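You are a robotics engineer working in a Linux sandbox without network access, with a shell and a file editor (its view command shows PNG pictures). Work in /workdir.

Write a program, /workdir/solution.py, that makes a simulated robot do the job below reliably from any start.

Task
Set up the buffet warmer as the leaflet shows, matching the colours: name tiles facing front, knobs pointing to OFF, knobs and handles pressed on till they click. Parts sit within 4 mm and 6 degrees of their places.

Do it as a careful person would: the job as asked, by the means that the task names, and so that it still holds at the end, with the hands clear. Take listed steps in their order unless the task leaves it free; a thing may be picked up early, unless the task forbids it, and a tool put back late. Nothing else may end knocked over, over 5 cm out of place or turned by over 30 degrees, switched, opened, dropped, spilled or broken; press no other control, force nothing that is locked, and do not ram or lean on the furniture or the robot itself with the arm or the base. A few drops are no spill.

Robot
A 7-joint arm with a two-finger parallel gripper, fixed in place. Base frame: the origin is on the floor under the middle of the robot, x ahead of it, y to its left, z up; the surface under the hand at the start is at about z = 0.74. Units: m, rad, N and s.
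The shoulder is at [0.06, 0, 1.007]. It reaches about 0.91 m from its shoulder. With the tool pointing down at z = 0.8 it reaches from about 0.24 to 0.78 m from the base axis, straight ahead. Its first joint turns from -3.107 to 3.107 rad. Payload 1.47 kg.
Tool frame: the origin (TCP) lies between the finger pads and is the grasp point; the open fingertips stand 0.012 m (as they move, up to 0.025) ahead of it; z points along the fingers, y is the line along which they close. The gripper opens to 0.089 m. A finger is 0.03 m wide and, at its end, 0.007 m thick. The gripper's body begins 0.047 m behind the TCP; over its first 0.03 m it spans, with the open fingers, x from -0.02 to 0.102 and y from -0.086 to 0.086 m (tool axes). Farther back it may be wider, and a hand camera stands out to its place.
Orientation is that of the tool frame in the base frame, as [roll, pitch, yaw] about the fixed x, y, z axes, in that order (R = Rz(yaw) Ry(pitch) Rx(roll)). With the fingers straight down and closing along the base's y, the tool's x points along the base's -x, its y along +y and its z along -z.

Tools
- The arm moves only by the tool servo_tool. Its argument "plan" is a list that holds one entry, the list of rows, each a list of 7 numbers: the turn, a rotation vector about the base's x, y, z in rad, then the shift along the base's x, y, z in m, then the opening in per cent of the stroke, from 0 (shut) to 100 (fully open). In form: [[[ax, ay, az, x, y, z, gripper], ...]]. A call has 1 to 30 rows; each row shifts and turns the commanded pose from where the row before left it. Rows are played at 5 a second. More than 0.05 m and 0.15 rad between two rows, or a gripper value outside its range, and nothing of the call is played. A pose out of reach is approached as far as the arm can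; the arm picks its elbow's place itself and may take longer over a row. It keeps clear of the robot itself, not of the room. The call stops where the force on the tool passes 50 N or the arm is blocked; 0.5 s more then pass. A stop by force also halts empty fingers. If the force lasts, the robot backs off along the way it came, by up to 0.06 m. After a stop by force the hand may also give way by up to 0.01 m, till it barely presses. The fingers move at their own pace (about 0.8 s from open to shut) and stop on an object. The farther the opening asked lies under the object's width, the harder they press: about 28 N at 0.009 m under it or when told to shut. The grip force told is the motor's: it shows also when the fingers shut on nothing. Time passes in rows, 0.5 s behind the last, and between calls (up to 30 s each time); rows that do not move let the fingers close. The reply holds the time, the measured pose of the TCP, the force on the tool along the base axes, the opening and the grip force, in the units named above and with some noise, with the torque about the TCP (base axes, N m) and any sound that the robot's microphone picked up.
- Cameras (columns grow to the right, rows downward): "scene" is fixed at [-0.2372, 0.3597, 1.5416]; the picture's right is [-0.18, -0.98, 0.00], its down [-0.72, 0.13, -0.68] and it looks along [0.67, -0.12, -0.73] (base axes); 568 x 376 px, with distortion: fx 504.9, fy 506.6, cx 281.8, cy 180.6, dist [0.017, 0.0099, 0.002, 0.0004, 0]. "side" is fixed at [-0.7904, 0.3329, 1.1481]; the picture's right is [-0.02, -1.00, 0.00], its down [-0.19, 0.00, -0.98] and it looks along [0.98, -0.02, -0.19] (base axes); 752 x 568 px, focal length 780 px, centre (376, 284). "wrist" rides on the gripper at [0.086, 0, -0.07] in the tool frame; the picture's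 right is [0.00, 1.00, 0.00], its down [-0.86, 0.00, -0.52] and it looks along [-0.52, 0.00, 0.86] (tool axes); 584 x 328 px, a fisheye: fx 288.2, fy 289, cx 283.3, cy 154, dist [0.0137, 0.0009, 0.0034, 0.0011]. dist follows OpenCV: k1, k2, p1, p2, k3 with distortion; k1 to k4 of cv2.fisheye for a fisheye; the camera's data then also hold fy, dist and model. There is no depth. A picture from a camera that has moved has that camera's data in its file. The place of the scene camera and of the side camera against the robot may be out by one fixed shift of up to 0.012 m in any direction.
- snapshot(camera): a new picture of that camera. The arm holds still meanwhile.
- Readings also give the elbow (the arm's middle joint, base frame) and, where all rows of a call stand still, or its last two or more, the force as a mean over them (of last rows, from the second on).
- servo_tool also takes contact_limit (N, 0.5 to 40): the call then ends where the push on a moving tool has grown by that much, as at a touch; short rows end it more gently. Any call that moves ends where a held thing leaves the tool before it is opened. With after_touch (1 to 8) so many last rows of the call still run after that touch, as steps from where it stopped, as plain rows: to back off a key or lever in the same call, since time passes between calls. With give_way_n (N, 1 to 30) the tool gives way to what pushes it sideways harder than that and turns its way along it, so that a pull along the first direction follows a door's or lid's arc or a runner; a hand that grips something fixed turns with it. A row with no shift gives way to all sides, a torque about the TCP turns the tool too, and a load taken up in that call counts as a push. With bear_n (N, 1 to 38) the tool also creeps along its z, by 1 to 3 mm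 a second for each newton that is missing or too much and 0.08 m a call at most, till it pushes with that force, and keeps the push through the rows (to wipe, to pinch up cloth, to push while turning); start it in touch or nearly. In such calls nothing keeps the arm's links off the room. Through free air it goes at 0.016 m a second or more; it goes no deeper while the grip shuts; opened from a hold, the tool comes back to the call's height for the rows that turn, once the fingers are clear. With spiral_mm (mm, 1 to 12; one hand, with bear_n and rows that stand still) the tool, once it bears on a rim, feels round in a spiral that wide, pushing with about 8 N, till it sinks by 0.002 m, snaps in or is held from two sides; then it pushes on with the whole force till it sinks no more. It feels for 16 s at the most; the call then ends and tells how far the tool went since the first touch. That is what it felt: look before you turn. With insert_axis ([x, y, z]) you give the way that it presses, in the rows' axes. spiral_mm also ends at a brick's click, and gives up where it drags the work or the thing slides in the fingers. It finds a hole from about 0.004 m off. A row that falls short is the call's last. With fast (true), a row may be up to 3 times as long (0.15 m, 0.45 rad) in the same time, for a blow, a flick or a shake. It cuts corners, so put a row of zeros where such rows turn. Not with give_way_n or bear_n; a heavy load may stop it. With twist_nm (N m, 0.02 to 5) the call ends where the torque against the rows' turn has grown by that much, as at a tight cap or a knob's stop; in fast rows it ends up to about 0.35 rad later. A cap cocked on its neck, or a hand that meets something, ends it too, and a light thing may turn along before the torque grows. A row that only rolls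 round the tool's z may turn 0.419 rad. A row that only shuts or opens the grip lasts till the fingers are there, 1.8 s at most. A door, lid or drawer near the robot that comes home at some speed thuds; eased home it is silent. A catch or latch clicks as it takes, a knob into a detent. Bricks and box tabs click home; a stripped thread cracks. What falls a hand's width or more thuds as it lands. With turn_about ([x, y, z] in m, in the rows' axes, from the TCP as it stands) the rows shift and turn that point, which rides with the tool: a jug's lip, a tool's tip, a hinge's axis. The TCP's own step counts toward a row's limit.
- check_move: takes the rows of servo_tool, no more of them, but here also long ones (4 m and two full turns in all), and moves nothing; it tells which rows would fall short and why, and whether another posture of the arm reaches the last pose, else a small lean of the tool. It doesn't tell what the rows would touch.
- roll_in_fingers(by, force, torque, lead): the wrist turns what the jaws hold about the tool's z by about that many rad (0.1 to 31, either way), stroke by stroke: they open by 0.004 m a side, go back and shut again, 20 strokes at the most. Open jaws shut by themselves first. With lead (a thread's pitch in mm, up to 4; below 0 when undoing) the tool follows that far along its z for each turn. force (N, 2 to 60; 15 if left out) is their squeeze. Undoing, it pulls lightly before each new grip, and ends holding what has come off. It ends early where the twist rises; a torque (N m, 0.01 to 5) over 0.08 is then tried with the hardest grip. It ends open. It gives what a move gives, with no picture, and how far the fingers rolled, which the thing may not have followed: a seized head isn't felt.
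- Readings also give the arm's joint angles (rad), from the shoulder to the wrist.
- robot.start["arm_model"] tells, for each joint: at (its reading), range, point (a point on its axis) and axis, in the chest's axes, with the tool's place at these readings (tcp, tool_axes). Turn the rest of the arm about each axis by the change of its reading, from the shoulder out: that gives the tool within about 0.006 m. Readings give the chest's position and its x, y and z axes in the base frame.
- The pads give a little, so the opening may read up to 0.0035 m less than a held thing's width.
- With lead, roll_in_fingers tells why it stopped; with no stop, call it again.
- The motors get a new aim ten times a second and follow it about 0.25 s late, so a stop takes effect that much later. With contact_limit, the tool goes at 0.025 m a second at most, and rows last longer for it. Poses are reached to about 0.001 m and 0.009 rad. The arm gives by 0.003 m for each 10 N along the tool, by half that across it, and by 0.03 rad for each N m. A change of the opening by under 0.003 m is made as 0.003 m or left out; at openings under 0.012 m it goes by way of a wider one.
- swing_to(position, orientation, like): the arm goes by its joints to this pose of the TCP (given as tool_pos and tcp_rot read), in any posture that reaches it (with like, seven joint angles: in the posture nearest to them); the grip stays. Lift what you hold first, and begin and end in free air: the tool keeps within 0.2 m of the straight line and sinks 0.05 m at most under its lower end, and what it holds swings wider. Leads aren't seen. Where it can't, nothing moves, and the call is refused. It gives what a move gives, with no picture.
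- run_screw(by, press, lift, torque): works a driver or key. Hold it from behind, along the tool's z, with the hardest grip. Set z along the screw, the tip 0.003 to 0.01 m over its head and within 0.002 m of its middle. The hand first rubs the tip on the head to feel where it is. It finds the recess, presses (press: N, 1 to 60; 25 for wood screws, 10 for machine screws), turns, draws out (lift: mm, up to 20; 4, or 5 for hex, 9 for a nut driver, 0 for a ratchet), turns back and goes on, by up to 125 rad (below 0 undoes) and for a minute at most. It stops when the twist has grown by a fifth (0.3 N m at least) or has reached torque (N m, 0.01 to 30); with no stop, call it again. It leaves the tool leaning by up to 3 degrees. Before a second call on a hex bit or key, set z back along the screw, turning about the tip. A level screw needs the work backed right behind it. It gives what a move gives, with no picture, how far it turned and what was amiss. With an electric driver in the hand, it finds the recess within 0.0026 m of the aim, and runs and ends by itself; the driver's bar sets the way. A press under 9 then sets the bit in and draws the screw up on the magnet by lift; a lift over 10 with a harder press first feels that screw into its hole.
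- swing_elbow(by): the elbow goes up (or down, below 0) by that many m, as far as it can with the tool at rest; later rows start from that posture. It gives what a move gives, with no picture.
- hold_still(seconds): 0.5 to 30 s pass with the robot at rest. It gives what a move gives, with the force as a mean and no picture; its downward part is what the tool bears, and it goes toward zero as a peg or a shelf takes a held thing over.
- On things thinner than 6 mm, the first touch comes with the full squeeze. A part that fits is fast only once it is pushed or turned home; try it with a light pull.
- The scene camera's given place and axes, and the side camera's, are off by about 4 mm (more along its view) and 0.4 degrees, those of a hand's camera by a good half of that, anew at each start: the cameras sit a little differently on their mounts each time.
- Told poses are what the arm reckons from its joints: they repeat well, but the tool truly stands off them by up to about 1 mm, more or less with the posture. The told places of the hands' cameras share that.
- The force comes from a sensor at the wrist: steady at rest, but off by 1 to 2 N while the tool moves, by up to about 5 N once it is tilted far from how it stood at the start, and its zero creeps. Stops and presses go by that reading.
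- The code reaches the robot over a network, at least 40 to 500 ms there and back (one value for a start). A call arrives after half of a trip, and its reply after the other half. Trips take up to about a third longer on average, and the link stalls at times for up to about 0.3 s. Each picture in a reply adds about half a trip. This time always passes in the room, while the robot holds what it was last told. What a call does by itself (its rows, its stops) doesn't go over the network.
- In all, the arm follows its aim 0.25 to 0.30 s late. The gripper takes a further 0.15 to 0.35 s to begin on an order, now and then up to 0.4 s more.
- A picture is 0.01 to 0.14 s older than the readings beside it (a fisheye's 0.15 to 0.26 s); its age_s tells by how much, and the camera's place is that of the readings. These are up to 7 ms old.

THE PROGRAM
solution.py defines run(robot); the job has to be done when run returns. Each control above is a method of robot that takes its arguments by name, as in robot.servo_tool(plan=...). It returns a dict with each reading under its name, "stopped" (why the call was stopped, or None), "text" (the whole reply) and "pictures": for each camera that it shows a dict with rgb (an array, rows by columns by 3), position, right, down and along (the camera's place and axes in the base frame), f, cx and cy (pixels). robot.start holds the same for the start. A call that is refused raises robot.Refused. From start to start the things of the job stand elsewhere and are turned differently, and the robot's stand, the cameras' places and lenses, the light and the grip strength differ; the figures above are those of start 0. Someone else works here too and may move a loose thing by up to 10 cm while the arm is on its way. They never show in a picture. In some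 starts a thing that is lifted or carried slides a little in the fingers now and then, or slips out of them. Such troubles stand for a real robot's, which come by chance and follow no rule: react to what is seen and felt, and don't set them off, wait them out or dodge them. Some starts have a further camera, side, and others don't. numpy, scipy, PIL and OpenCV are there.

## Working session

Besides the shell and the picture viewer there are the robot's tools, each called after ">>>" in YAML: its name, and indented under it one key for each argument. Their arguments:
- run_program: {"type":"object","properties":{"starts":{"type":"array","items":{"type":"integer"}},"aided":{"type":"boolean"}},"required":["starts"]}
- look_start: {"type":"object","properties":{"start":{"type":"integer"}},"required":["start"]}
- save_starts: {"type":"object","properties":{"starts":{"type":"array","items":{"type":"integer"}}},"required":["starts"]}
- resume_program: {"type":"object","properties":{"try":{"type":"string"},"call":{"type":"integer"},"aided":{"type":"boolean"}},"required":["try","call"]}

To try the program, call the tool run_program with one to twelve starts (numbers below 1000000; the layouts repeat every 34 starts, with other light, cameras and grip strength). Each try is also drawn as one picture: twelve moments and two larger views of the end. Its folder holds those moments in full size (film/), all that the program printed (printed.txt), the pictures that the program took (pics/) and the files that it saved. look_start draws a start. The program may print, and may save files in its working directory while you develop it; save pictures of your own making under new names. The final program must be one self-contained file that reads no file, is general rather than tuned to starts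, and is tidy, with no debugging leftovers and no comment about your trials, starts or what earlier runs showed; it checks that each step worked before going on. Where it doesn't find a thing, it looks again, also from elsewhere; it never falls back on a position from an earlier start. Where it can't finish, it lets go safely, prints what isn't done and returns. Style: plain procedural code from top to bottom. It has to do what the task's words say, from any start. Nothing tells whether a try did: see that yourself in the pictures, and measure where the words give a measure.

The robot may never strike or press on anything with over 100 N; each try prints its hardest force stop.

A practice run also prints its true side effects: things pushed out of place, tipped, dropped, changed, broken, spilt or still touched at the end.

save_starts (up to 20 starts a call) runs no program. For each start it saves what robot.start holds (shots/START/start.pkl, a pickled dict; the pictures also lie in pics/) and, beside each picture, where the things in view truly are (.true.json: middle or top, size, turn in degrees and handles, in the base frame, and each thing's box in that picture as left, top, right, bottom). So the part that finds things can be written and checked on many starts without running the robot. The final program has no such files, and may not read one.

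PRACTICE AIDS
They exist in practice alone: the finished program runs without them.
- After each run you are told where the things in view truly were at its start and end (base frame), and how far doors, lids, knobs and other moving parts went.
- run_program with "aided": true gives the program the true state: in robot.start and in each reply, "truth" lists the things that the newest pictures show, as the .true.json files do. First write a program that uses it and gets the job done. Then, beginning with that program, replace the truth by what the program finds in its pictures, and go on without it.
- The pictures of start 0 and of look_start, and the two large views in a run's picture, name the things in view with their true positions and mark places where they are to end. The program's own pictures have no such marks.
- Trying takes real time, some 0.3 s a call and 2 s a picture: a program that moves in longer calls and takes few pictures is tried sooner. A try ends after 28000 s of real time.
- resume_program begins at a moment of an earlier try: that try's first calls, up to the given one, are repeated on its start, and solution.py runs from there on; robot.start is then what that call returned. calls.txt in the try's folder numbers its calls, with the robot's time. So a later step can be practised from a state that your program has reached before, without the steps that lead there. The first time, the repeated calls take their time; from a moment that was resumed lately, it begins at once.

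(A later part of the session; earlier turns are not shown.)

```bash
cd /workdir; cat src/a_head.py src/b_arm.py src/c_cam.py
```

```text
"""Set up the buffet warmer as its leaflet shows.

The hand camera finds the warmer and the parts. Each part is then looked at again, picked up, measured in
the fingers, set into its place and checked: handles, knobs, crocks, lids, name tiles, spoons.
Poses are 4 x 4 matrices in the base frame; lengths are in metres.
"""
from functools import lru_cache
from types import SimpleNamespace

import cv2
import numpy as np
from scipy.optimize import least_squares
from scipy.spatial.transform import Rotation

UP = np.array([0.0, 0.0, 1.0])
TABLE_HEIGHT = 0.74
STROKE = 0.089

S = SimpleNamespace()  # all that the program knows of the robot and the table


class Failed(Exception):
    """A step did not work; the message says why."""


# ---------------------------------------------------------------- shapes

# Solids are (form, centre, half sizes) in mm, in the frame of their thing: origin under its middle, x to the
# right, y to the back, z up, as it stands on the finished warmer.
WELLS = (-125, 0, 125)
SHAPES = {
    "warmer": [("box", (0, 0, 38), (215, 62, 38)), ("box", (0, -94, 16), (215, 32.5, 16))]
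              + [("box", (x - 27, -95, 39), (27, 8, 7)) for x in WELLS]
              + [("box", (x, 72, 56), (11, 10, 20)) for x in WELLS]
              + [("disc", (x + 30, -95, 38), (3, 3, 6)) for x in WELLS]
              + [("disc", (x, y, 81), (4, 4, 5)) for x in (-200, 200) for y in (-36, 36)],
    "handle": [("box", (0, 0, 40), (45, 8.5, 8))] + [("disc", (x, 0, 16), (9.5, 9.5, 16)) for x in (-36, 36)],
    "knob": [("disc", (0, 0, 10), (15, 15, 10))],
    "crock": [("disc", (0, 0, 38), (48, 48, 38))],
    "lid": [("disc", (0, 0, 13), (49.5, 49.5, 2)), ("disc", (0, 0, 39), (14.5, 14.5, 8)),
            ("disc", (0, 0, 23), (9, 9, 8)), ("disc", (0, 0, 8), (41, 41, 8))],
    "tile": [("box", (0, 0, 22), (22, 3, 22))],
    "spoon": [("box", (0, 0, 42), (6, 3, 42)), ("bowl", (0, 0, 104), (17, 3.5, 24))],
    "tile rack": [("box", (0, 0, -6), (38, 23, 6)), ("box", (0, 0, 7), (27, 8, 7))],
    "spoon rack": [("box", (0, 0, -6), (31, 23, 6)), ("box", (0, 0, 15), (11, 8, 15))],
    "leaflet": [("box", (0, 65, 151), (212, 65, 152))],
    "table": [("box", (0, 0, -500), (2000, 2000, 500)), ("box", (0, 740, 0), (2000, 500, 2000))],  # with the wall
    "unseen": [("box", (0, 0, 70), (2000, 2000, 70))],
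}

LONG = ("handle", "tile", "spoon")  # the parts whose outline tells how they are turned
CLICKING = ("handle", "knob")

# What a camera sees of each thing: (paint, heights at which it is searched for, radius of its edges, solids).
# The paint "own" is the thing's colour.
COLOURS = ("yellow", "red", "green")
PAINTS = (*COLOURS, "light", "dark", "grey", "slate", "wood")
LOOKS = {
    "warmer": [("dark", (75,), 0, [("disc", (x, 0, 75.7), (49.2, 49.2, 0)) for x in WELLS]),
               ("light", (75,), 0, [("box", (0, 0, 75.7), (215, 62, 0))])],
    "handle": [("slate", (44,), 2.5, [("box", (0, 0, 39.9), (44.9, 8.5, 7.8))]
                + [("disc", (x, 0, z), (r, r, h)) for x in (-36, 36) for z, r, h in ((7, 9.6, 7), (24, 8.6, 15))])],
    "knob": [("light", (20,), 0, [("disc", (0, 0, 20.3), (14, 14, 0))]), ("grey", (), 2, [("disc", (0, 0, 10.1), (15, 15, 10.1))])],
    "crock": [("own", (76,), 0, [("disc", (0, 0, 76.3), (48, 48, 0))]),
              ("light", (76,), 0, [("disc", (0, 0, 76.3), (43.5, 43.5, 0))])],
    "lid": [("light", (12,), 0, [("disc", (0, 0, 11.5), (49.5, 49.5, 0.6))]),
            ("dark", (45,), 1, [("disc", (0, 0, 38.6), (14.4, 14.4, 8.2)), ("disc", (0, 0, 26), (10.6, 10.6, 9))])],
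    "tile": [("own", (24, 39), 0.5, SHAPES["tile"])],
    "spoon": [("own", (60, 104), 0, [("box", (0, 0, 42), (5.9, 1.7, 42)), ("bowl", (0, -2.7, 104.2), (17, 1.8, 24)),
                                     ("bowl", (0, -0.5, 104.2), (13, 3.8, 18))])],
    "leaflet": [("light", (6,), 0, [("box", (0, 0, 151), (212, 0.5, 152))])],
    "table": [("wood", (0,), 0, [("box", (0, 0, 0), (619, 235, 0))])],
}


# ---------------------------------------------------------------- poses

def unit(v):
    return v / (np.linalg.norm(v, axis=-1, keepdims=True) + 1e-12)


def pose(position=(0, 0, 0), turn=(0, 0, 0)):
    """The pose at a position, turned by a rotation vector."""
    T = np.eye(4)
    T[:3, :3] = cv2.Rodrigues(np.array(turn, float))[0]
    T[:3, 3] = position
    return T


def spin(angle):
    return pose(turn=(0, 0, angle))


def frame(position, z, x):
    """The pose whose z axis is z and whose x axis is as near to x as it can be."""
    z = unit(np.array(z, float))
    x = unit(x - z * np.dot(x, z))
    T = pose(position)
    T[:3, :3] = np.column_stack([x, np.cross(z, x), z])
    return T


def shifted(T, step):
    return pose(step) @ T


def carry(T, points):
    return points @ T[:3, :3].T + T[:3, 3]


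def difference(A, B):
    """The shift and the turn (base axes) that lead from pose A to pose B."""
    return B[:3, 3] - A[:3, 3], Rotation.from_matrix(B[:3, :3] @ A[:3, :3].T).as_rotvec()


def between(A, B, share):
    step, turn = difference(A, B)
    T = pose(turn=turn * share) @ A
    T[:3, 3] = A[:3, 3] + step * share
    return T


def heading(v):
    return np.arctan2(v[1], v[0])


def new_thing(kind, where, colour=None):
    return SimpleNamespace(kind=kind, pose=where, colour=colour, place=None, racked=False)


def shapes_of(thing):
    return SHAPES[thing.kind] + (SHAPES[thing.kind + " rack"] if thing.racked else [])


# ---------------------------------------------------------------- kinematics

def load_arm(start):
    model, chest = start["arm_model"], np.array(start["chest position"])
    axes = np.array(model["tool_axes"])
    S.arm = SimpleNamespace(at=np.array(model["at"]), axes=unit(np.array(model["axis"])),
                            points=np.array(model["point"]) + chest,
                            tool=frame(model["tcp"] + chest, axes[2], axes[0]),
                            low=np.array(model["range"])[:, 0] + 0.08, high=np.array(model["range"])[:, 1] - 0.08)
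    S.arm.low[3] = 0.62  # the arm is at full stretch a little below this elbow angle
    S.arm.low[4], S.arm.high[4] = -2.0, 2.0  # a flipped wrist sweeps widely when it turns back
    S.shoulder = S.arm.points[0]


def forward(q):
    """Tool poses, joint points and joint axes for rows of joint angles."""
    T, points, axes = np.tile(np.eye(4), (len(q), 1, 1)), [], []
    for angle, point, axis in zip((q - S.arm.at).T, S.arm.points, S.arm.axes):
        points.append(T[:, :3, :3] @ point + T[:, :3, 3])
        axes.append(T[:, :3, :3] @ axis)
        joint = np.tile(np.eye(4), (len(q), 1, 1))
        joint[:, :3, :3] = Rotation.from_rotvec(np.outer(angle, axis)).as_matrix()
        joint[:, :3, 3] = point - joint[:, :3, :3] @ point
        T = T @ joint
    return T @ S.arm.tool, np.stack(points, 1), np.stack(axes, 1)


def inverse(goals, q, relax=0):
    """Joint angles for the goal poses, found from q on, and whether they reach them.

    For the first `relax` rounds the posture also drifts to one with the elbow up and the wrist unrolled.
    """
    q = np.array(q, float)
    for k in range(relax + 14):
        T, points, axes = forward(q)
        turn = Rotation.from_matrix(goals[:, :3, :3] @ T[:, :3, :3].transpose(0, 2, 1)).as_rotvec()
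        error = np.hstack([goals[:, :3, 3] - T[:, :3, 3], 0.3 * turn])
        J = np.concatenate([np.cross(axes, T[:, None, :3, 3] - points), 0.3 * axes], 2)
        drift = -q * [0, 0, 0.3, 0, 0.1, 0, 0] * (k < relax)
        drift[:, 6] -= np.sign(q[:, 6]) * np.maximum(abs(q[:, 6]) - 2.4, 0) * (k < relax)
        missing = error - np.einsum("nij,ni->nj", J, drift)
        damped = J.transpose(0, 2, 1) @ J + (1e-3 if k < relax / 2 else 2e-5) * np.eye(6)
        step = drift + (J @ np.linalg.solve(damped, missing[..., None]))[..., 0]
        q += step / np.maximum(abs(step).max(1, keepdims=True) / 0.35, 1)
        q = np.clip(q, S.arm.low, S.arm.high)
    return q, np.linalg.norm(error, axis=1) < 0.0005


def strain(q):
    """How awkward postures are: elbow aside or stretched or folded, wrist rolled, joints near their ends."""
    near_end = np.maximum(0.35 - np.minimum(q - S.arm.low, S.arm.high - q), 0).sum(-1)
    return (0.5 * q[..., 2] ** 2 + 0.4 * q[..., 4] ** 2 + 0.08 * q[..., 6] ** 2 + 4 * near_end
            + 3 * np.maximum(0.25 - q[..., 5], 0) + 4 * np.maximum(-0.7 - q[..., 1], 0) + 4 * np.maximum(q[..., 3] - 2.7, 0))


def postures(goals):
    """The easiest posture for each goal pose, and its strain (infinite where the pose is out of reach)."""
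    goals = np.array(goals)
    offset = goals[:, :3, 3] - 0.2 * goals[:, :3, 2] - S.shoulder
    bearing = np.arctan2(offset[:, 1], offset[:, 0])
    roll = (bearing - np.arctan2(goals[:, 1, 1], goals[:, 0, 1]) + np.pi / 2) % (2 * np.pi) - np.pi
    seeds = []
    for bend, aside in ((1.0, 0), (-0.7, 0), (1.0, -0.6), (1.0, 0.6)):
        seed = np.tile([0, 0.2, aside, 1.9, 0, bend, 0], (len(goals), 1))
        seed[:, 0], seed[:, 6] = bearing - aside, roll if aside == 0 else np.where(abs(roll) > 2.4, 4 * aside, roll)
        seeds.append(seed)
    q, reached = inverse(np.tile(goals, (len(seeds), 1, 1)), np.vstack(seeds), relax=30)
    cost = np.where(reached, strain(q), np.inf).reshape(len(seeds), -1)
    best, each = cost.argmin(0), np.arange(len(goals))
    return q.reshape(len(seeds), -1, 7)[best, each], cost[best, each]


def follow(q, goal):
    """The postures along the straight way from posture q to a goal pose, or None if the arm cannot follow it."""
    start = forward(q[None])[0][0]
    step, turn = difference(start, goal)
    count = int(max(np.linalg.norm(step) / 0.025, np.linalg.norm(turn) / 0.2)) + 1
    way = [q]
    for k in range(1, count + 1):
        after, reached = inverse(between(start, goal, k / count)[None], way[-1][None])
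        if not reached[0] or abs(after[0] - way[-1]).max() > 0.6:
            return None
        way.append(after[0])
    return np.array(way)


# ---------------------------------------------------------------- clearance

def box_points(centre, half, spacing):
    """Points all over the faces of a box."""
    axes = [np.linspace(-h, h, int(np.ceil(2 * h / spacing)) + 1) for h in half]
    grid = np.stack(np.meshgrid(*axes), -1).reshape(-1, 3)
    return grid[(abs(grid) >= np.array(half) - 1e-9).any(1)] + centre


def fingertip(gap):
    """How far the fingertips stand ahead of the TCP at an opening."""
    return np.sqrt(0.055 ** 2 - (gap / 2 - 0.009) ** 2) - 0.030


def finger_boxes(gap):
    """(centre, half sizes) of the pads, finger backs, finger joints and knuckles in the tool frame."""
    tip, boxes = fingertip(gap), []
    span = np.interp(gap, (0, 0.027, 0.049, STROKE), (0.052, 0.064, 0.072, 0.086))
    back = np.interp(gap, (0, 0.027, 0.049, STROKE), (0.042, 0.048, 0.056, 0.072))
    for side in (-1, 1):
        joint = np.array([0, side * (gap / 2 + 0.011), tip - 0.05])
        knuckle = np.array([0, side * (span - 0.008), -back])
        boxes += [((0, side * (gap / 2 + 0.0035), tip - 0.02), (0.0155, 0.0035, 0.02)),
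                  ((0, side * (gap / 2 + 0.0105), tip - 0.025), (0.009, 0.0035, 0.015)),
                  (joint, (0.0155, 0.0075, 0.009)), ((joint + knuckle) / 2, (0.009, 0.011, 0.009)),
                  (knuckle, (0.009, 0.008, 0.008))]
    return boxes


@lru_cache(maxsize=64)
def hand_points(gap):
    """Points over the hand in the tool frame, and the room that each should have around it."""
    body = [((0.007, 0, -0.064), (0.027, 0.052, 0.018)), ((0, 0, -0.13), (0.036, 0.052, 0.048)),
            ((-0.043, 0, -0.099), (0.013, 0.026, 0.019)), ((0.091, 0, -0.083), (0.017, 0.014, 0.017))]
    fingers = np.vstack([box_points(centre, half, 0.011) for centre, half in finger_boxes(gap)])
    body = np.vstack([box_points(centre, half, 0.015) for centre, half in body])
    return np.vstack([fingers, body]), np.r_[np.zeros(len(fingers)), np.full(len(body), 0.002)]


def part_points(kind):
    """Points over a part, in its own frame."""
    clouds = []
    for form, centre, half in SHAPES[kind]:
        points = box_points((0, 0, 0), half, 12)
        if form == "disc":
            points[:, :2] /= np.maximum(np.hypot(points[:, :1], points[:, 1:2]) / half[0], 1)
        clouds.append((points + centre) / 1000)
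    return np.vstack(clouds)


def solids(bodies):
    """Arrays that describe the solids of some bodies, each given as (pose, shapes)."""
    rows = [(where @ pose(np.array(centre) / 1000), np.array(half) / 1000, form == "disc", form == "bowl")
            for where, shapes in bodies for form, centre, half in shapes]
    poses, halves, discs, bowls = (np.array(column) for column in zip(*rows))
    return SimpleNamespace(poses=poses, halves=halves, discs=discs, bowls=bowls)


def obstacles(*but):
    things = [thing for thing in S.things if not any(thing is other for other in (S.held, *but))]
    room = solids([(thing.pose, shapes_of(thing)) for thing in things])
    room.exact = np.array([thing.kind in ("table", "warmer") for thing in things for _ in shapes_of(thing)])
    return room


def distances(points, room, among=slice(None)):
    """Signed distances from points (columns) to solids (rows)."""
    poses, halves, discs, bowls = room.poses[among], room.halves[among], room.discs[among], room.bowls[among]
    local = (points[None] - poses[:, None, :3, 3]) @ poses[:, :3, :3]
    out = abs(local) - halves[:, None]
    out[discs, :, 0] = np.hypot(local[discs, :, 0], local[discs, :, 1]) - halves[discs, :1]
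    out[bowls, :, 0] = np.hypot(local[bowls, :, 0], local[bowls, :, 2] * halves[bowls, :1] / halves[bowls, 2:]) - halves[bowls, :1]
    out[discs, :, 1] = out[bowls, :, 2] = -1
    return np.linalg.norm(np.maximum(out, 0), axis=2) + np.minimum(out.max(2), 0)


def clearance(way, room, hand, trust=1):
    """The least room that hand and forearm have in the postures of a way, up to 0.05.

    The room to the table and the warmer, whose places are well known, counts `trust` times.
    """
    least = 0.05
    for T, joints in zip(*forward(np.atleast_2d(way))[:2]):
        wrist, elbow = joints[4], joints[3]
        arm = [*carry(T, np.array([(0, 0, -0.2), (0, 0, -0.25)])), *(wrist + k * (elbow - wrist) / 4 for k in range(4))]
        for points, pad in ((carry(T, hand[0]), hand[1]), (np.array(arm), [0.045, 0.045, 0.06, 0.065, 0.07, 0.07])):
            middle = (points.max(0) + points.min(0)) / 2
            near = distances(middle[None], room)[:, 0] < np.linalg.norm(points - middle, axis=1).max() + 0.08
            if near.any():
                gaps = (distances(points, room, near) - pad).min(1)
                least = min(least, (gaps * np.where(room.exact[near], trust, 1)).min())
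    return least


def hand_and_load():
    points, pad = hand_points(S.gap)
    if S.held is None:
        return points, pad
    load = carry(S.in_hand, part_points(S.held.kind))
    return np.vstack([points, load]), np.r_[pad, np.zeros(len(load))]


# ---------------------------------------------------------------- moving

def note(reply):
    """Keep the readings of a reply."""
    S.tool = pose(reply["tool_pos"], Rotation.from_euler("xyz", reply["tcp_rot"]).as_rotvec())
    S.joints, S.gap, S.force = np.array(reply["joint angles"]), reply["finger_gap"], np.array(reply["force"])
    S.clicked = S.clicked or "snap" in reply["text"]
    return reply


def play(rows, **options):
    """Play rows of (turn, shift) with the opening last asked for."""
    rows = [[float(value) for value in (*row, S.opening)] for row in rows]
    return note(S.robot.servo_tool(plan=[rows], **options))


def glide(goal, pace=0.03, rest=0, **options):
    """Move the tool straight to a pose, at most `pace` metres a row. Returns the last reply."""
    step, turn = difference(S.tool, goal)
    count = int(max(np.linalg.norm(step) / pace, np.linalg.norm(turn) / 0.12)) + 1
    rows = [np.r_[turn, step] / count] * count + [np.zeros(6)] * rest
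    for first in range(0, len(rows), 30):
        reply = play(rows[first:first + 30], **options)
        if reply["stopped"]:
            break
    return reply


def set_gap(gap):
    S.opening = 100 * min(gap / STROKE, 1)
    return play([np.zeros(6)] * 2)


def swing(q):
    """Go to a posture by the joints, in stages so short that the robot keeps to that way. Returns False if it refuses."""
    stages = np.linspace(S.joints, q, int(abs(q - S.joints)[:6].max() / 1.1) + 2)[1:]
    for stage, T in zip(stages, forward(stages)[0]):
        try:
            reply = S.robot.swing_to(position=T[:3, 3].tolist(), like=stage.tolist(),
                                     orientation=Rotation.from_matrix(T[:3, :3]).as_euler("xyz").tolist())
        except S.robot.Refused:
            return False
        arrived(note(reply))
    return True


def clear_swing(a, b, room, hand):
    return clearance(np.linspace(a, b, int(abs(a - b).max() / 0.08) + 2), room, hand) > 0.028


def lifted(T, q, level, room, hand):
    """A free pose above T at a level, drawn in toward the shoulder if need be, and the way there from posture q."""
    rise, at_start = max(level - T[2, 3], 0), clearance(q, room, hand)
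    inward = unit((S.shoulder - T[:3, 3]) * [1, 1, 0])
    for slant in (0, 0.3, 0.7):
        high = shifted(T, rise * (UP + slant * inward))
        way = follow(q, high)
        if way is not None and clearance(way[-1], room, hand) > 0.03 and clearance(way, room, hand) > min(at_start - 0.002, 0.008):
            return high, way[-1]
    return None, None


def travel(goal, q):
    """Go to a pose and posture by a way that is clear of everything: straight, or else up, across and down."""
    room, hand = obstacles(), hand_and_load()
    at_ends = min(clearance(S.joints, room, hand), clearance(q, room, hand), 0.02)
    way = follow(S.joints, goal)
    if way is not None and abs(way[-1] - q).max() < 0.35 and clearance(way, room, hand) > at_ends - 0.003:
        return arrived(glide(goal, rest=1))
    for level in TABLE_HEIGHT + np.array([0.16, 0.20, 0.24, 0.28, 0.33, 0.38, 0.45]):
        (start, up), (_, down) = lifted(S.tool, S.joints, level, room, hand), lifted(goal, q, level, room, hand)
        if up is None or down is None or not clear_swing(up, down, room, hand):
            continue
        if start[2, 3] > S.tool[2, 3] + 0.003:
            arrived(glide(start))
        if clear_swing(S.joints, down, room, hand) and swing(down):
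            return arrived(glide(goal, rest=1))
    raise Failed("there is no clear way for the arm")


def lose(part, why):
    """Forget a part that is not where it should be, and give up the step; the search for it begins where it last was.

    A rack may have been moved as a whole, so what else is known of it is forgotten too.
    """
    with_it = [thing for thing in S.things if part.racked and (thing.kind, thing.racked) in ((part.kind, True), (part.kind + " rack", False))]
    S.things = [thing for thing in S.things if not any(thing is gone for gone in (part, *with_it))]
    S.held, S.lost_at = None, part.pose[:3, 3]
    raise Failed(why)


def check_grip():
    if S.held is not None:
        S.held.pose = S.tool @ S.in_hand
        if S.gap < S.grip.width / 2:
            lose(S.held, "it is not in the fingers")


def arrived(reply):
    check_grip()
    if reply["stopped"]:
        raise Failed("the arm was stopped on its way: " + reply["stopped"])


# ---------------------------------------------------------------- cameras

def camera_pose(picture):
    """The camera's told pose: x to the picture's right, y down, z along the view."""
    return frame(picture["position"], picture["along"], np.array(picture["right"], float))


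def ramp(x, zero, one):
    return np.clip((x - zero) / (one - zero), 0, 1)


def paint_maps(rgb, white):
    """For each of PAINTS, how well each pixel agrees with it (0 to 1). `white` is the colour of the steel top."""
    r, g, b = np.moveaxis(cv2.GaussianBlur(rgb.astype(np.float32), (0, 0), 0.8) / white + 0.03, -1, 0)
    red, blue = np.log(r / g), np.log(b / g)
    neutral = ramp(abs(red + blue), 0.35, 0.15)
    grey = ramp(red - blue, 0.4, 0.18) * neutral
    maps = (ramp(blue, -0.62, -1.0) * ramp(abs(red - 0.22), 0.35, 0.2), ramp(red + blue, 0.27, 0.55) * ramp(red, 0.2, 0.4),
            ramp(red, -0.06, -0.28) * ramp(blue, -0.05, -0.25), grey * ramp(g, 0.42, 0.62),
            np.maximum(grey * ramp(g, 0.85, 0.6), ramp(r + g + b, 0.75, 0.5)), grey,
            ramp(red - blue, 0.25, 0) * neutral * (1 - 0.5 * ramp(g, 0.6, 0.85)),
            ramp(red - blue, 0.18, 0.4) * ramp(abs(red + blue - 0.05), 0.35, 0.2) * ramp(g, 0.9, 0.65))
    return {paint: values.astype(np.float32) for paint, values in zip(PAINTS, maps)}


def new_view(picture, on_hand):
    """A picture with its camera's data and with what the hand hides in it."""
    view = SimpleNamespace(rgb=picture["rgb"], told=camera_pose(picture), on_hand=on_hand, tool=S.tool,
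                           focus=np.array([picture["f"], picture.get("fy", picture["f"])]),
                           centre=np.array([picture["cx"], picture["cy"]]), dist=picture.get("dist", np.zeros(5)),
                           fisheye=picture.get("model") == "fisheye", gap=S.gap)
    return prepared(view)


def prepared(view):
    rgb = view.rgb
    pixels = rgb.reshape(-1, 3)
    rank = np.argsort(pixels[:, 1])
    bright = pixels[rank[int(0.75 * len(rank)):int(0.95 * len(rank))]].mean(0) / 1.22
    view.white = S.white if view.on_hand and S.white is not None else bright
    view.smooth = cv2.GaussianBlur(rgb.astype(np.float32), (0, 0), 0.6) / np.float32(view.white)
    view.paint = paint_maps(rgb, view.white)
    view.fingers = solids([(view.tool, [("box", 1000 * np.array(centre), 1000 * np.array(half))
                                        for centre, half in finger_boxes(view.gap)])])
    view.lit = np.zeros(rgb.shape[:2], np.uint8)
    view.lit[3:-3, 3:-3] = 1
    if view.fisheye:
        columns, rows = np.meshgrid(np.arange(rgb.shape[1]), np.arange(rgb.shape[0]))
        view.lit[np.hypot(columns - view.centre[0], rows - view.centre[1]) > 1.03 * view.focus[0]] = 0
    view.open = view.lit.copy()
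    for T, half in zip(view.fingers.poses, view.fingers.halves):
        corners = project(view, carry(T, box_points((0, 0, 0), half + 0.001, 0.02)))
        cv2.fillConvexPoly(view.open, cv2.convexHull(corners.astype(np.int32)), 0)
    return view


def eye(view):
    """The camera's true pose, as far as it is known."""
    return view.told @ S.mount_error if view.on_hand else view.told


def project(view, points):
    """Pixels (column, row) of points."""
    T, k = eye(view), view.dist
    x, y, z = np.moveaxis((points - T[:3, 3]) @ T[:3, :3], -1, 0)
    if view.fisheye:
        radius = np.hypot(x, y) + 1e-12
        angle = np.arctan2(radius, z)
        scale = angle * np.polyval([k[3], k[2], k[1], k[0], 1], angle ** 2) / radius
        a, b = x * scale, y * scale
    else:
        x, y = x / np.maximum(z, 0.01), y / np.maximum(z, 0.01)
        r2 = np.minimum(x * x + y * y, 4)
        scale = np.polyval([k[4], k[1], k[0], 1], r2)
        a = x * scale + 2 * k[2] * x * y + k[3] * (r2 + 2 * x * x)
        b = y * scale + 2 * k[3] * x * y + k[2] * (r2 + 2 * y * y)
    return np.stack([a, b], -1) * view.focus + view.centre


def sample(image, pixels):
    """The values of an image at a 2D array of pixels."""
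    return cv2.remap(image, pixels.astype(np.float32), None, cv2.INTER_LINEAR)


def snapshot(camera="wrist"):
    return new_view(S.robot.snapshot(camera=camera)["pictures"][camera], camera == "wrist")


def look(target, distance, lean=0.0, roll=0.0):
    """Take a picture of a point from about a distance, looking down and to the back by about `lean`.

    The point shows above the middle of the picture, clear of the fingers.
    """
    goals, costs = [], []
    for more_lean in (0, 0.2, 0.4, 0.6, -0.25):
        for more_roll in (0, -0.4, 0.4, -0.9, 0.9, -1.5, 1.5, np.pi):
            for further in (1, 1.25, 1.65):
                outward = unit((target - S.shoulder) * [1, 1, 0])
                sight = unit(np.tan(lean) * S.back + np.tan(more_lean) * outward - UP)
                camera = frame(target - further * distance * sight, sight, np.cross(S.back, UP))
                goals.append(camera @ spin(roll + more_roll) @ pose(turn=(-0.18, 0, 0)) @ np.linalg.inv(S.mount))
                costs.append(3 * abs(more_lean) + 1.6 * abs(more_roll) ** 0.5 + 4 * (further - 1))
    q, strains = postures(goals)
    costs, room, hand = strains + costs, obstacles(), hand_and_load()
    for k in np.argsort(costs):
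        if strains[k] < 5 and clearance(q[k], room, hand) > 0.035:
            try:
                travel(goals[k], q[k])
                return snapshot()
            except Failed:
                continue
    raise Failed("there is no place to look from")
```

```bash
cd /workdir; cat src/d_fit.py src/e_search.py
```

```text
# ---------------------------------------------------------------- fitting shapes to pictures

def crossed(points, camera, room, grow=0.0, beyond=False):
    """Which sight lines pass through a solid between the camera and their points (or also beyond them)."""
    halves = np.maximum(room.halves + grow, 1e-6)[:, None]
    start = (camera - room.poses[:, None, :3, 3]) @ room.poses[:, :3, :3] / halves
    along = (points - camera) @ room.poses[:, :3, :3] / halves + 1e-12
    first, last = (-np.sign(along) - start) / along, (np.sign(along) - start) / along
    rounded = np.column_stack([room.discs | room.bowls] * 2 + [room.bowls])[:, None]
    a, b = (along * along * rounded).sum(2) + 1e-12, (along * start * rounded).sum(2)
    square = b * b - a * ((start * start * rounded).sum(2) - 1)
    root = np.sqrt(np.maximum(square, 0))
    first, last = np.maximum(first.max(2), (-b - root) / a), np.minimum(last.min(2), (-b + root) / a)
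    return ((first < last) & (last > 0) & (beyond | (first < 1))).any(0)


def edges(shapes, camera, spacing):
    """Points and tangents along the edges and the outlines of solids, seen from a camera in their frame."""
    points, tangents = [], []

    def line(a, b):
        count = max(int(np.linalg.norm(b - a) / spacing), 2)
        points.append(a + np.outer((np.arange(count) + 0.5) / count, b - a))
        tangents.append(np.tile(b - a, (count, 1)))

    def ellipse(middle, a, b):
        count = max(int(np.pi * (np.linalg.norm(a) + np.linalg.norm(b)) / spacing), 16)
        angles = np.arange(count) * 2 * np.pi / count
        points.append(middle + np.outer(np.cos(angles), a) + np.outer(np.sin(angles), b))
        tangents.append(np.outer(np.cos(angles), b) - np.outer(np.sin(angles), a))

    for form, centre, half in shapes:
        centre, (x, y, z) = np.array(centre) / 1000, np.diag(half) / 1000
        levels = (centre + z, centre - z) if half[2] else (centre,)
        if form == "box":
            for a, b in ((x, y), (y, -x), (-x, -y), (-y, x)):
                for level in levels:
                    line(level + a - b, level + a + b)
                if half[2]:
                    line(centre + a + b - z, centre + a + b + z)
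        elif form == "disc":
            for level in levels:
                ellipse(level, x, y)
            to_camera = camera - centre
            opening = np.arccos(min(x[0] / np.hypot(*to_camera[:2]), 1))
            for angle in (heading(to_camera) - opening, heading(to_camera) + opening) if half[2] else ():
                side = centre + x * np.cos(angle) + y * np.sin(angle)
                line(side - z, side + z)
        else:
            sizes = np.array(half) / 1000
            sight = frame((0, 0, 0), (camera - centre) / sizes, np.array([1.0, 0.1, 0.1]))
            ellipse(centre, sight[:3, 0] * sizes, sight[:3, 1] * sizes)
    return np.vstack(points), unit(np.vstack(tangents))


def occluders(thing):
    bodies = [(other.pose, shapes_of(other)) for other in S.things if other is not thing and other.kind not in ("table", "unseen")]
    floor = np.eye(4), [("box", (0, 0, 0), (1, 1, 1))]
    return solids([floor, (thing.pose, shapes_of(thing)[len(SHAPES[thing.kind]):]), *bodies])


def silhouette(thing, view, others):
    """For each paint of a thing, the visible points of its outline (own frame) and their outward directions."""
    camera = eye(view)[:3, 3]
    local = carry(np.linalg.inv(thing.pose), camera)
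    body = solids([(thing.pose, SHAPES[thing.kind])])
    for paint, _, rounding, shapes in LOOKS[thing.kind]:
        shapes = [(form, centre, np.subtract(half, rounding)) for form, centre, half in shapes]
        points, tangents = edges(shapes, local, max(4 * np.linalg.norm(local) / view.focus[0], 0.002))
        across, own = unit(np.cross(tangents, points - local)), solids([(np.eye(4), shapes)])
        left, right = (crossed(points + side * across, local, own, beyond=True) for side in (3e-4, -3e-4))
        outward = (across * np.where(left, -1, 1)[:, None])[left != right]
        if not len(outward):
            continue
        points = points[left != right] + outward * rounding / 1000
        placed = carry(thing.pose, points)
        keep = sample(view.lit, project(view, placed)[None])[0] > 0
        keep &= ~(crossed(placed, camera, view.fingers, 0.001) | crossed(placed, camera, body, -0.003)
                  | crossed(placed + 0.003 * unit(camera - placed), camera, others))
        if keep.any():
            yield thing.colour if paint == "own" else paint, points[keep], outward[keep]


def find_edges(view, paint, points, outward, reach):
    """Search the picture across an outline. Returns where its edge is, its normals, and how sure each point is."""
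    pixels = project(view, points)
    tangents = unit(project(view, points + 1e-4 * np.cross(outward, unit(points - eye(view)[:3, 3]))) - pixels)
    normals = tangents[:, ::-1] * [1, -1]
    normals *= np.sign(((project(view, points + 1e-4 * outward) - pixels) * normals).sum(1))[:, None]
    steps = np.arange(-reach - 3, reach + 3.1, 0.5)
    lines = [pixels[:, None] + steps[:, None] * normals[:, None] + aside * tangents[:, None] for aside in (-1.3, 0, 1.3)]
    colour = np.mean([sample(view.smooth, line) for line in lines], 0)
    painted = np.mean([sample(view.paint[paint], line) for line in lines], 0)
    slope = np.linalg.norm(colour[:, 8:-4] - colour[:, 4:-8] + colour[:, 7:-5] - colour[:, 5:-7], axis=2)
    inside = np.maximum(painted[:, :-12], painted[:, 2:-10])
    outside = np.minimum(painted[:, 12:], painted[:, 10:-2])
    steps, rows = steps[6:-6], np.arange(len(points))
    peak = (slope[:, 1:-1] >= slope[:, :-2]) & (slope[:, 1:-1] > slope[:, 2:])
    merit = (np.minimum(slope, 0.5) ** 0.5 * (0.1 + inside) * (1.25 - outside) * np.exp(-0.5 * (steps / reach) ** 2))
    k = np.argmax(merit[:, 1:-1] * peak, 1) + 1
    before, at, after = slope[rows, k - 1], slope[rows, k], slope[rows, k + 1]
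    offset = steps[k] + np.clip(0.25 * (before - after) / np.minimum(before - 2 * at + after, -1e-6), -0.5, 0.5)
    sure = peak[rows, k - 1] * ramp(at, 0.05, 0.15) * inside[rows, k] * (1 - 0.5 * outside[rows, k])
    return pixels + offset[:, None] * normals, normals, sure


def fit(thing, views, spread, reaches=(8, 4, 2), about=None, calibrate=False):
    """Move a thing's pose till its outline lies on the edges in the views.

    `spread` is how far it may be off: shifts along and turns about the axes of the pose `about` (the base axes
    at the thing, if left out). With `calibrate` the hand camera's mounting is corrected as well.
    Returns the share of the outline that the pictures bear out.
    """
    start, mount = thing.pose, S.mount_error
    others, about = occluders(thing), pose(start[:3, 3]) if about is None else about
    spread = np.r_[spread, np.array([0.003, 0.003, 0.006] + [0.006] * 3) * calibrate]
    free, x = np.flatnonzero(spread), np.zeros(12)

    def apply(x):
        thing.pose = about @ pose(x[:3], x[3:6]) @ np.linalg.inv(about) @ start
        S.mount_error = mount @ pose(x[6:9], x[9:])

    def misses(x):
        apply(x)
        return np.concatenate([((project(view, carry(thing.pose, points)) - pixels) * normals).sum(1)
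                               for view, points, pixels, normals, _ in found])

    for reach in reaches:
        found = [(view, points, *find_edges(view, paint, carry(thing.pose, points), outward @ thing.pose[:3, :3].T, reach))
                 for view in views for paint, points, outward in silhouette(thing, view, others)]
        if sum(len(entry[1]) for entry in found) < 12:
            return 0.0
        sure, miss = np.concatenate([entry[4] for entry in found]), misses(x)
        worth = min(25 * len(views) / len(miss), 1)  # neighbouring points err alike
        J = np.column_stack([(misses(x + 1e-5 * np.eye(12)[k]) - miss) / 1e-5 for k in free])
        step, prior = np.zeros(len(free)), 1 / spread[free] ** 2
        for width in np.array([1, 0.5, 0.25, 0.25, 0.25]) * reach:
            weights = worth * sure / (1 + ((miss + J @ step) / width) ** 2) ** 2
            step = -np.linalg.solve(J.T @ (weights[:, None] * J) + np.diag(prior), J.T @ (weights * miss) + prior * x[free])
        x[free] += step
        miss = misses(x)
    return float(np.mean(sure * np.exp(-0.5 * miss ** 2)))


def best_fit(thing, views, starts, *options):
    """Fit a thing from each of some poses on and keep the best outcome; in doubt, that from the first."""
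    found = []
    for count, thing.pose in enumerate(starts):
        found.append((fit(thing, views, *options) - 0.03 * (count > 0), thing.pose))
    support, thing.pose = max(found, key=lambda entry: entry[0])
    return support


def borne_out(thing, view, direction):
    """How well a picture bears out those parts of a thing's outline that face a direction."""
    total, count = 0.3, 1.0  # what does not show at all is neither borne out nor refuted
    for paint, points, outward in silhouette(thing, view, occluders(thing)):
        points, outward = carry(thing.pose, points), outward @ thing.pose[:3, :3].T
        pixels, _, sure = find_edges(view, paint, points, outward, 3)
        weights = (outward @ direction) ** 2
        total += weights @ (sure * np.exp(-((pixels - project(view, points)) ** 2).sum(1) / 12))
        count += weights.sum()
    return total / count


def paint_at(paint, points, views):
    """How well some points agree with a paint, in the mean over the views that show them."""
    count, total = 1e-6, 0.0
    for view in views:
        pixels = project(view, points.reshape(1, -1, 3))
        shown = sample(view.open, pixels)
        count, total = count + shown, total + shown * sample(view.paint[paint], pixels)
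    return (total / count).reshape(points.shape[:-1])


def colour_of(thing, views):
    points = carry(thing.pose, part_points(thing.kind))
    return max(COLOURS, key=lambda colour: paint_at(colour, points, views).mean())


def read_pointer(knob, views):
    """Turn a knob's pose so that its y axis follows the red pointer. Returns whether the pointer was seen."""
    x, y = np.meshgrid(*[np.linspace(-0.013, 0.013, 66)] * 2)
    top, radius = carry(knob.pose, np.stack([x, y, 0 * x + 0.0202], -1)), np.hypot(x, y)
    count, redness = 1e-6, 0.0
    for view in views:
        pixels = project(view, top)
        shown = sample(view.open, pixels) * (unit(eye(view)[:3, 3] - top[33, 33]) @ knob.pose[:3, 2]) ** 2
        red, green, blue = np.moveaxis(sample(view.smooth, pixels), -1, 0)
        count, redness = count + shown, redness + shown * (2 * red - green - blue) / (red + green + blue + 0.1)
    redness = np.where(radius < 0.0125, redness / count, 0)
    redness = np.maximum(redness - np.median(redness[radius < 0.0125]), 0)
    spots = np.column_stack([x.ravel(), y.ravel()])
    bearing = redness.ravel() ** 2 @ unit(spots)
    weights = (ramp(redness, 0.2 * redness.max(), 0.5 * redness.max()) * (radius > 0.003)).ravel()
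    weights *= (spots @ unit(bearing) > 0) & (abs(spots @ unit(bearing[::-1] * [1, -1])) < 0.0045)
    if redness.max() < 0.08 or not weights.any():
        return False
    middle = np.average(spots, 0, weights)
    lengthwise = np.linalg.eigh(np.cov(spots.T, aweights=weights, bias=True))[1][:, 1]
    knob.pose = knob.pose @ spin(heading(unit(middle) + lengthwise * np.sign(lengthwise @ middle)) - np.pi / 2)
    return True


# ---------------------------------------------------------------- searching

# The ways in which a part may rest on the table, each with the turns that look different.
STANDING, RACKED, ON_SIDE = np.eye(4), pose((0, 0, 0.012)), pose((0, 0.023, 0.0095), (np.pi / 2, 0, 0))
RESTS = {"handle": [(STANDING, (0, 3.1)), (ON_SIDE, (0, 6.2))], "knob": [(STANDING, (0, 0))],
         "crock": [(STANDING, (0, 0))], "lid": [(STANDING, (0, 0))],
         "tile": [(RACKED, (-1.57, 1.5))], "spoon": [(RACKED, (-1.57, 1.5))]}


def new_area(centre, half_sizes, views, cell=0.003):
    """A level rectangle about a pose, cut into cells, with the views in which it is searched."""
    x, y = np.meshgrid(*(np.arange(-half, half, cell) for half in half_sizes))
    return SimpleNamespace(pose=centre, cells=np.stack([x, y, 0 * x], -1), cell=cell, views=views, layers={})


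def layer(area, height):
    """For each paint, how far the views agree (-1 to 1) that the area's cells have it at a height."""
    key = round(height, 3)
    if key not in area.layers:
        points = carry(area.pose, area.cells + height * UP)
        count, total = 0.3, dict.fromkeys(PAINTS, 0.0)
        for view in area.views:
            pixels = project(view, points)
            shown = sample(view.open, pixels).astype(np.float32)
            count = count + shown
            for paint in PAINTS:
                total[paint] = total[paint] + shown * (2 * sample(view.paint[paint], pixels) - 1)
        area.layers[key] = {paint: total[paint] / count for paint in PAINTS}
    return area.layers[key]


def candidates(kind, colour, area, rest, turns):
    """Poses of a thing that rests in the area, turned by an angle within `turns`, with their scores, best first.

    A cut through the thing must show its paint just inside its outline, and not just outside.
    """
    radius = np.linalg.norm(carry(rest, look_points(kind))[:, :2], axis=1).max()
    span = np.arange(-int(radius / area.cell) - 4, int(radius / area.cell) + 5) * area.cell
    x, y = np.meshgrid(span, span)
    angles, scores = np.arange(turns[0], turns[1] + 1e-6, 1.5 * area.cell / radius), []
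    for angle in angles:
        parts = []
        for paint, heights, _, shapes in LOOKS[kind]:
            tall = [(form, centre, (*half[:2], half[2] + 20 * (half[2] < 1))) for form, centre, half in shapes]
            for height in carry(rest, np.outer(heights, UP) / 1000)[:, 2]:
                cut = np.column_stack([x.ravel(), y.ravel(), np.full(x.size, height)])
                depth = distances(cut, solids([(spin(angle) @ rest, tall)])).min(0).reshape(x.shape)
                inside = (depth < 0.4 * area.cell).astype(np.uint8)
                inner = inside - cv2.erode(inside, np.ones((3, 3)))
                outer = cv2.dilate(inside, np.ones((5, 5))) - inside
                kernel = (inner / inner.sum() - outer / outer.sum()) / 2
                parts.append(cv2.filter2D(layer(area, height)[colour if paint == "own" else paint], -1, kernel,
                                          borderType=cv2.BORDER_CONSTANT))
        scores.append(np.mean(parts, 0))
    best, which = np.max(scores, 0), np.argmax(scores, 0)
    for _ in range(40):
        row, column = np.unravel_index(best.argmax(), best.shape)
        yield area.pose @ pose(area.cells[row, column], angles[which[row, column]] * UP) @ rest, best[row, column]
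        best[np.linalg.norm(area.cells - area.cells[row, column], axis=2) < 7 * area.cell] = -1


def look_points(kind):
    return np.vstack([box_points(centre, half, 1000) for *_, shapes in LOOKS[kind] for _, centre, half in shapes]) / 1000


def overlaps(thing):
    """Whether a part would stand in something that is known to be there."""
    others = [(other.pose, SHAPES[other.kind]) for other in S.things if other is not thing and other.kind != "unseen"]
    middles = np.array([centre for _, centre, _ in SHAPES[thing.kind]]) / 1000
    points = carry(thing.pose, np.vstack([part_points(thing.kind), middles]))
    return distances(points, solids(others)).min() < -0.005 or distances(points[-len(middles):], solids(others)).min() < 0


def find_parts(kind, colour, area, count):
    """Look for up to `count` parts of a kind and colour that are not known yet; they are added to the known things."""
    found = []
    for rest, turns in RESTS[kind]:
        tried = 0
        for where, score in candidates(kind, colour, area, rest, turns):
            part = new_thing(kind, where, colour)
            part.racked = rest is RACKED
            if overlaps(part) or (colour and colour_of(part, area.views) != colour):
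                continue
            found.append((score + fit(part, area.views, (0.005, 0.005, 0, 0, 0, 0.2 * (kind in LONG)), (4, 3, 2)), part))
            tried += 1
            if tried == count + 3:
                break
    parts = []
    for merit, part in sorted(found, key=lambda entry: -entry[0]):
        part.merit = merit
        if len(parts) < count and merit > {"crock": 0.27, "handle": 0.57}.get(kind, 0.65) and not overlaps(part):
            if kind == "knob":
                read_pointer(part, area.views)
            parts.append(part)
            S.things.append(part)
    return parts


def find_fixture(kind, area, rest, turns):
    """The warmer, the table or the leaflet where it shows best in an area, and how well it shows."""
    found = []
    for (where, score), _ in zip(candidates(kind, None, area, rest, turns), range(3)):
        thing = new_thing(kind, where)
        found.append((score + fit(thing, area.views, (0.02, 0.02, 0, 0, 0, 0.05), (8, 6, 4, 2)), thing))
    return max(found, key=lambda entry: entry[0])[::-1]
```

```bash
cd /workdir; cat src/f_survey.py src/g_plan.py
```

```text
# ---------------------------------------------------------------- getting to know the table

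PARTS = ([("crock", colour, 1) for colour in COLOURS] + [("lid", None, 3)]
         + [(kind, colour, 1) for kind in ("spoon", "tile") for colour in COLOURS] + [("handle", None, 2), ("knob", None, 3)])


def locate_warmer(views):
    """Find the warmer roughly, in the first pictures or else from above."""
    for attempt in range(6):
        area = pose((0.4, 0, TABLE_HEIGHT)), (0.6, 0.9)
        warmer, merit = max((find_fixture("warmer", new_area(*area, [view], 0.007), np.eye(4), (0, np.pi)) for view in views),
                            key=lambda entry: entry[1])
        if merit > 0.85:
            return warmer
        S.back = spin((0.8, 0, -0.8, 0.4, -0.4, 1.2)[attempt])[:3, 0]
        views = [look(0.4 * S.back + TABLE_HEIGHT * UP, 0.45, lean=0.3), snapshot("scene")]
    raise Failed("the warmer was not found")


def survey(shift=0.0):
    """Pictures of the whole table from above."""
    spots = [(-0.36, -0.02, 0.15), (-0.1, -0.02, 0.15), (0.2, -0.02, 0.2), (0.48, -0.05, 0.45),
             (0.42, -0.2, 0.1), (0.18, -0.22, 0.3), (0.03, -0.22, -0.25), (-0.12, -0.22, 0.3), (-0.33, -0.2, 0)]
    return [look(carry(S.frame, np.array([x + shift, y, 0])), 0.43, lean) for x, y, lean in spots]


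def learn_scene(views):
    """Find the warmer, the table and the leaflet, and calibrate the hand camera. Returns the survey's pictures."""
    unseen = new_thing("unseen", pose((0, 0, TABLE_HEIGHT + 0.1)))
    S.things = [unseen]
    S.warmer = warmer = locate_warmer(views)
    S.frame = warmer.pose @ spin(np.pi * (warmer.pose[:2, 1] @ warmer.pose[:2, 3] < 0))
    S.back = S.frame[:3, 1]
    S.table_top = new_thing("table", S.frame @ pose((0, -0.15, 0)))
    S.things += [warmer, S.table_top]
    views = survey()
    fit(warmer, views, (0.02, 0.02, 0, 0, 0, 0.1), (16, 8, 4))
    fit(warmer, views, (0.005, 0.005, 0, 0, 0, 0.02), (6, 3, 2), calibrate=True)
    table, merit = find_fixture("table", new_area(S.frame @ pose((0.2, -0.1, 0)), (0.85, 0.42), views, 0.006), np.eye(4), (-0.25, 0.25))
    S.table_top.pose = table.pose
    S.back = table.pose[:3, 1]
    S.leaflet, merit = find_fixture("leaflet", new_area(table.pose @ pose((0, -0.04, 0)), (0.65, 0.19), views, 0.006),
                                    pose(turn=(-0.52, 0, 0)), (-0.2, 0.2))
    S.things.append(S.leaflet)
    unseen.pose = pose((0, 0, TABLE_HEIGHT))
    views += [look(warmer.pose[:3, 3] + 0.076 * UP, 0.3, 0.25, roll) for roll in (1.3, -1.3)]
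    if fit(warmer, views, (0.005, 0.005, 0, 0, 0, 0.02), (4, 2, 2), calibrate=True) < 0.5:
        raise Failed("the warmer does not show clearly")
    panel = np.array([(x, y, 0.032) for x in np.linspace(-0.2, 0.2, 21) for y in (-0.11, -0.12)])
    warmer.pose = max((warmer.pose, warmer.pose @ spin(np.pi)), key=lambda T: paint_at("dark", carry(T, panel), views).mean())
    return views


def find_missing(area):
    """Search an area for all parts that are not known. Returns whether all are known now."""
    complete = True
    for kind, colour, count in PARTS:
        count -= len(parts_of(kind, colour))
        if count and len(find_parts(kind, colour, area, count)) < count:
            complete = False
    return complete


def learn_parts(views):
    """Find all loose parts; where some are missing, look again from elsewhere."""
    for shift in (0.09, -0.07, None):
        if find_missing(new_area(S.table_top.pose, (0.63, 0.25), views)) or shift is None:
            break
        views = survey(shift)
    S.things = [thing for thing in S.things if thing.kind != "unseen"]


def search_again():
    """Look for a lost part: around where it last was, then all over the table."""
    spot, S.lost_at = np.r_[S.lost_at[:2], TABLE_HEIGHT], None
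    S.things.append(new_thing("unseen", pose((0, 0, TABLE_HEIGHT))))
    views = [look(spot + aside * S.frame[:3, 0], 0.33, lean) for aside, lean in ((0, 0.1), (-0.07, 0.4), (0.07, -0.2))]
    warmer_top = S.warmer.pose @ pose((0, 0, 0.076))
    found = (find_missing(new_area(frame(spot, UP, S.table_top.pose[:3, 0]), (0.2, 0.2), views))
             or find_missing(new_area(warmer_top, (0.215, 0.062), views)))
    learn_parts(views if found else survey())


def check_warmer():
    """Measure the warmer again, in case it has been shifted; what sits on it goes with it."""
    known = S.warmer.pose
    views = [look(carry(known, np.array([x, 0, 0.076])), 0.33, 0.2) for x in (-0.1, 0.1)]
    if fit(S.warmer, views, (0.01, 0.01, 0, 0, 0, 0.04), (12, 6, 3, 2)) < 0.45:
        found, _ = find_fixture("warmer", new_area(known, (0.35, 0.22), views, 0.006), np.eye(4), (-0.5, 0.5))
        if best_fit(S.warmer, views, (known, found.pose), (0.005, 0.005, 0, 0, 0, 0.02), (6, 3, 2)) < 0.3:
            S.warmer.pose = known
    for part in S.things:
        if part.place is not None:
            part.pose = S.warmer.pose @ np.linalg.inv(known) @ part.pose


def parts_of(kind, colour):
    return [thing for thing in S.things if (thing.kind, thing.colour) == (kind, colour)]


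def begin(robot):
    S.robot, S.opening, S.white, S.mount_error = robot, 100, None, np.eye(4)
    S.things, S.held, S.lost_at, S.clicked = [], None, None, False
    note(robot.start)
    load_arm(robot.start)
    pictures = robot.start["pictures"]
    S.mount = np.linalg.inv(S.tool) @ camera_pose(pictures["wrist"])
    views = [new_view(pictures["wrist"], True), new_view(pictures["scene"], False)]
    S.white = views[0].white
    return views


# ---------------------------------------------------------------- choosing a grip

def grip(point, closing, tilts, depth, width, lean=0, cost=0, rest=STANDING):
    """Ways to hold a part: aiming at a point of it, closing along some headings, with the hand tilted by some angles.

    The fingers' lowest corner is `depth` under the point; `lean` is the slope of the gripped wall. In mm and degrees.
    """
    poses = [pose(np.array(point) / 1000, (0, np.radians(lean), 0)) @ spin(np.radians(way - 90)) @ pose(turn=(0, np.pi + tilt, 0))
             @ pose((0, 0, (depth - 15.5 * abs(np.sin(tilt))) / np.cos(tilt) / 1000 - fingertip(width / 1000)))
             for way in closing for tilt in np.radians(tilts)]
    return [SimpleNamespace(tool=np.linalg.inv(rest) @ tool, width=width / 1000, cost=cost + 2 * (1 + tool[2, 2]))
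            for tool in poses]


AROUND = range(0, 360, 15)
GRIPS = {
    "handle": [hold for x in (0, -15, 15) for hold in grip((x, 0, 40), (90, 270), range(-50, 51, 10), 19.5, 17, cost=abs(x) / 10)],
    "knob": grip((0, 0, 23), AROUND, range(-30, 31, 10), 19, 30) + grip((0, 0, 23), AROUND, (-15, 0, 15), 16, 30, cost=1),
    "crock": grip((43.6, 0, 70), (0, 180), range(-45, 46, 15), 15, 7, lean=4),
    "lid": grip((0, 0, 45), (0,), range(-50, 51, 10), 23, 29),
    "tile": [hold for x in (0, -10, 10) for depth in (15, 8)
             for hold in grip((x, 0, 37), (90, 270), range(-40, 41, 10), depth, 6, cost=abs(x) / 25 + (15 - depth) / 8)]
            + grip((0, 0, 42), (0, 180), range(-50, 51, 10), 21, 44, cost=2),
    "spoon": grip((0, 0, 104), (0, 180), range(-60, 61, 10), 22, 34),
}
# A handle on its side is moved by its bar, and stood up by a leg, with one finger under the bar.
BAR_GRIPS = grip((0, -17, 9.5), (90, 270), range(-30, 31, 10), 6.5, 16, rest=ON_SIDE)
LEG_GRIPS = [hold for x in (-36, 36) for hold in grip((x, 0, 9.3), (0, 180), (-65, 65), 14.4, 18)]
# The turns that leave a part the same, and how far it is lifted to come free of its seat.
SAME = {"handle": (0, 180), "knob": (0,), "crock": AROUND, "lid": AROUND, "tile": (0,), "spoon": (0,)}
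LIFTS = {"handle": 0.022, "knob": 0.024, "crock": 0.062, "lid": 0.026, "tile": 0.026, "spoon": 0.05}
BACK_OFF = pose((0, 0, -0.07))
PLAY_TO_TAKE, PLAY_TO_LET_GO, HOVER = 0.012, 0.0055, 0.015


def same_poses(kind, where):
    return [where @ spin(turn) for turn in np.radians(SAME[kind])]


def poses_to_take(part):
    """The poses in which a part may be gripped; the jaws can also roll a standing handle a little about its bar."""
    rolls = (0, -0.13, 0.13, -0.26, 0.26) if part.kind == "handle" and part.pose[2, 2] > 0.9 else (0,)
    return [T @ pose(0.04 * UP, (roll, 0, 0)) @ pose(-0.04 * UP) for roll in rolls for T in same_poses(part.kind, part.pose)]


def station(goal, q, lift, room, hand):
    """A tool pose with the postures back along the fingers and above it, or None if a way to them is not clear."""
    ways = follow(q, goal @ BACK_OFF), follow(q, shifted(goal, lift * UP))
    if any(way is None or clearance(way, room, hand, trust=2.5) < 0.001 for way in ways):
        return None
    return SimpleNamespace(tool=goal, back=ways[0][-1], above=ways[1][-1])


def plan_stops(part, grips, stops):
    """The grip that serves best at all stops, and a station for each; None if there is no such grip.

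    A stop is a choice of poses for the part, the play that the fingers need, and a height that must be free above.
    The cost comes from the arm's strain, from the room around the hand and from a roll away from the first pose.
    """
    room, weighed = obstacles(part), set()
    goals = [np.array([[T @ hold.tool for T in places] for hold in grips]) for places, _, _ in stops]
    q, costs = zip(*((q.reshape(len(grips), -1, 7), costs.reshape(len(grips), -1))
                     for q, costs in (postures(each.reshape(-1, 4, 4)) for each in goals)))
    for each, (places, _, _) in zip(costs, stops):
        each += [8 * abs(T[2, 1] - places[0][2, 1]) for T in places]
    while True:
        total = sum(each.min(1) for each in costs) + [hold.cost for hold in grips]
        best = total.argmin()
        if not np.isfinite(total[best]):
            return None
        picks = [(n, best, each[best].argmin()) for n, each in enumerate(costs)]
        hands = [hand_points(grips[best].width + play) for _, play, _ in stops]
        if not weighed.issuperset(picks):
            for n, _, k in set(picks) - weighed:
                free = clearance(q[n][best, k], room, hands[n], trust=2.5)
                costs[n][best, k] += 4 * ramp(free, 0.016, 0) ** 2 if free > 0.001 else np.inf
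            weighed.update(picks)
            continue
        stations = [station(goals[n][best, k], q[n][best, k], stops[n][2], room, hands[n]) for n, _, k in picks]
        if all(stations):
            return SimpleNamespace(part=part, grip=grips[best], stations=stations, cost=total[best])
        for n, _, k in picks:
            costs[n][best, k] += 0 if stations[n] else np.inf


def plan_move(part, grips, targets, starts=None):
    """How best to take a part where it is (or at one of the starts) and to set it down at one of the targets, or None."""
    lift = LIFTS[part.kind]
    return plan_stops(part, grips, [(starts or poses_to_take(part), PLAY_TO_TAKE, lift),
                                    (targets, PLAY_TO_LET_GO, lift + HOVER)])
```

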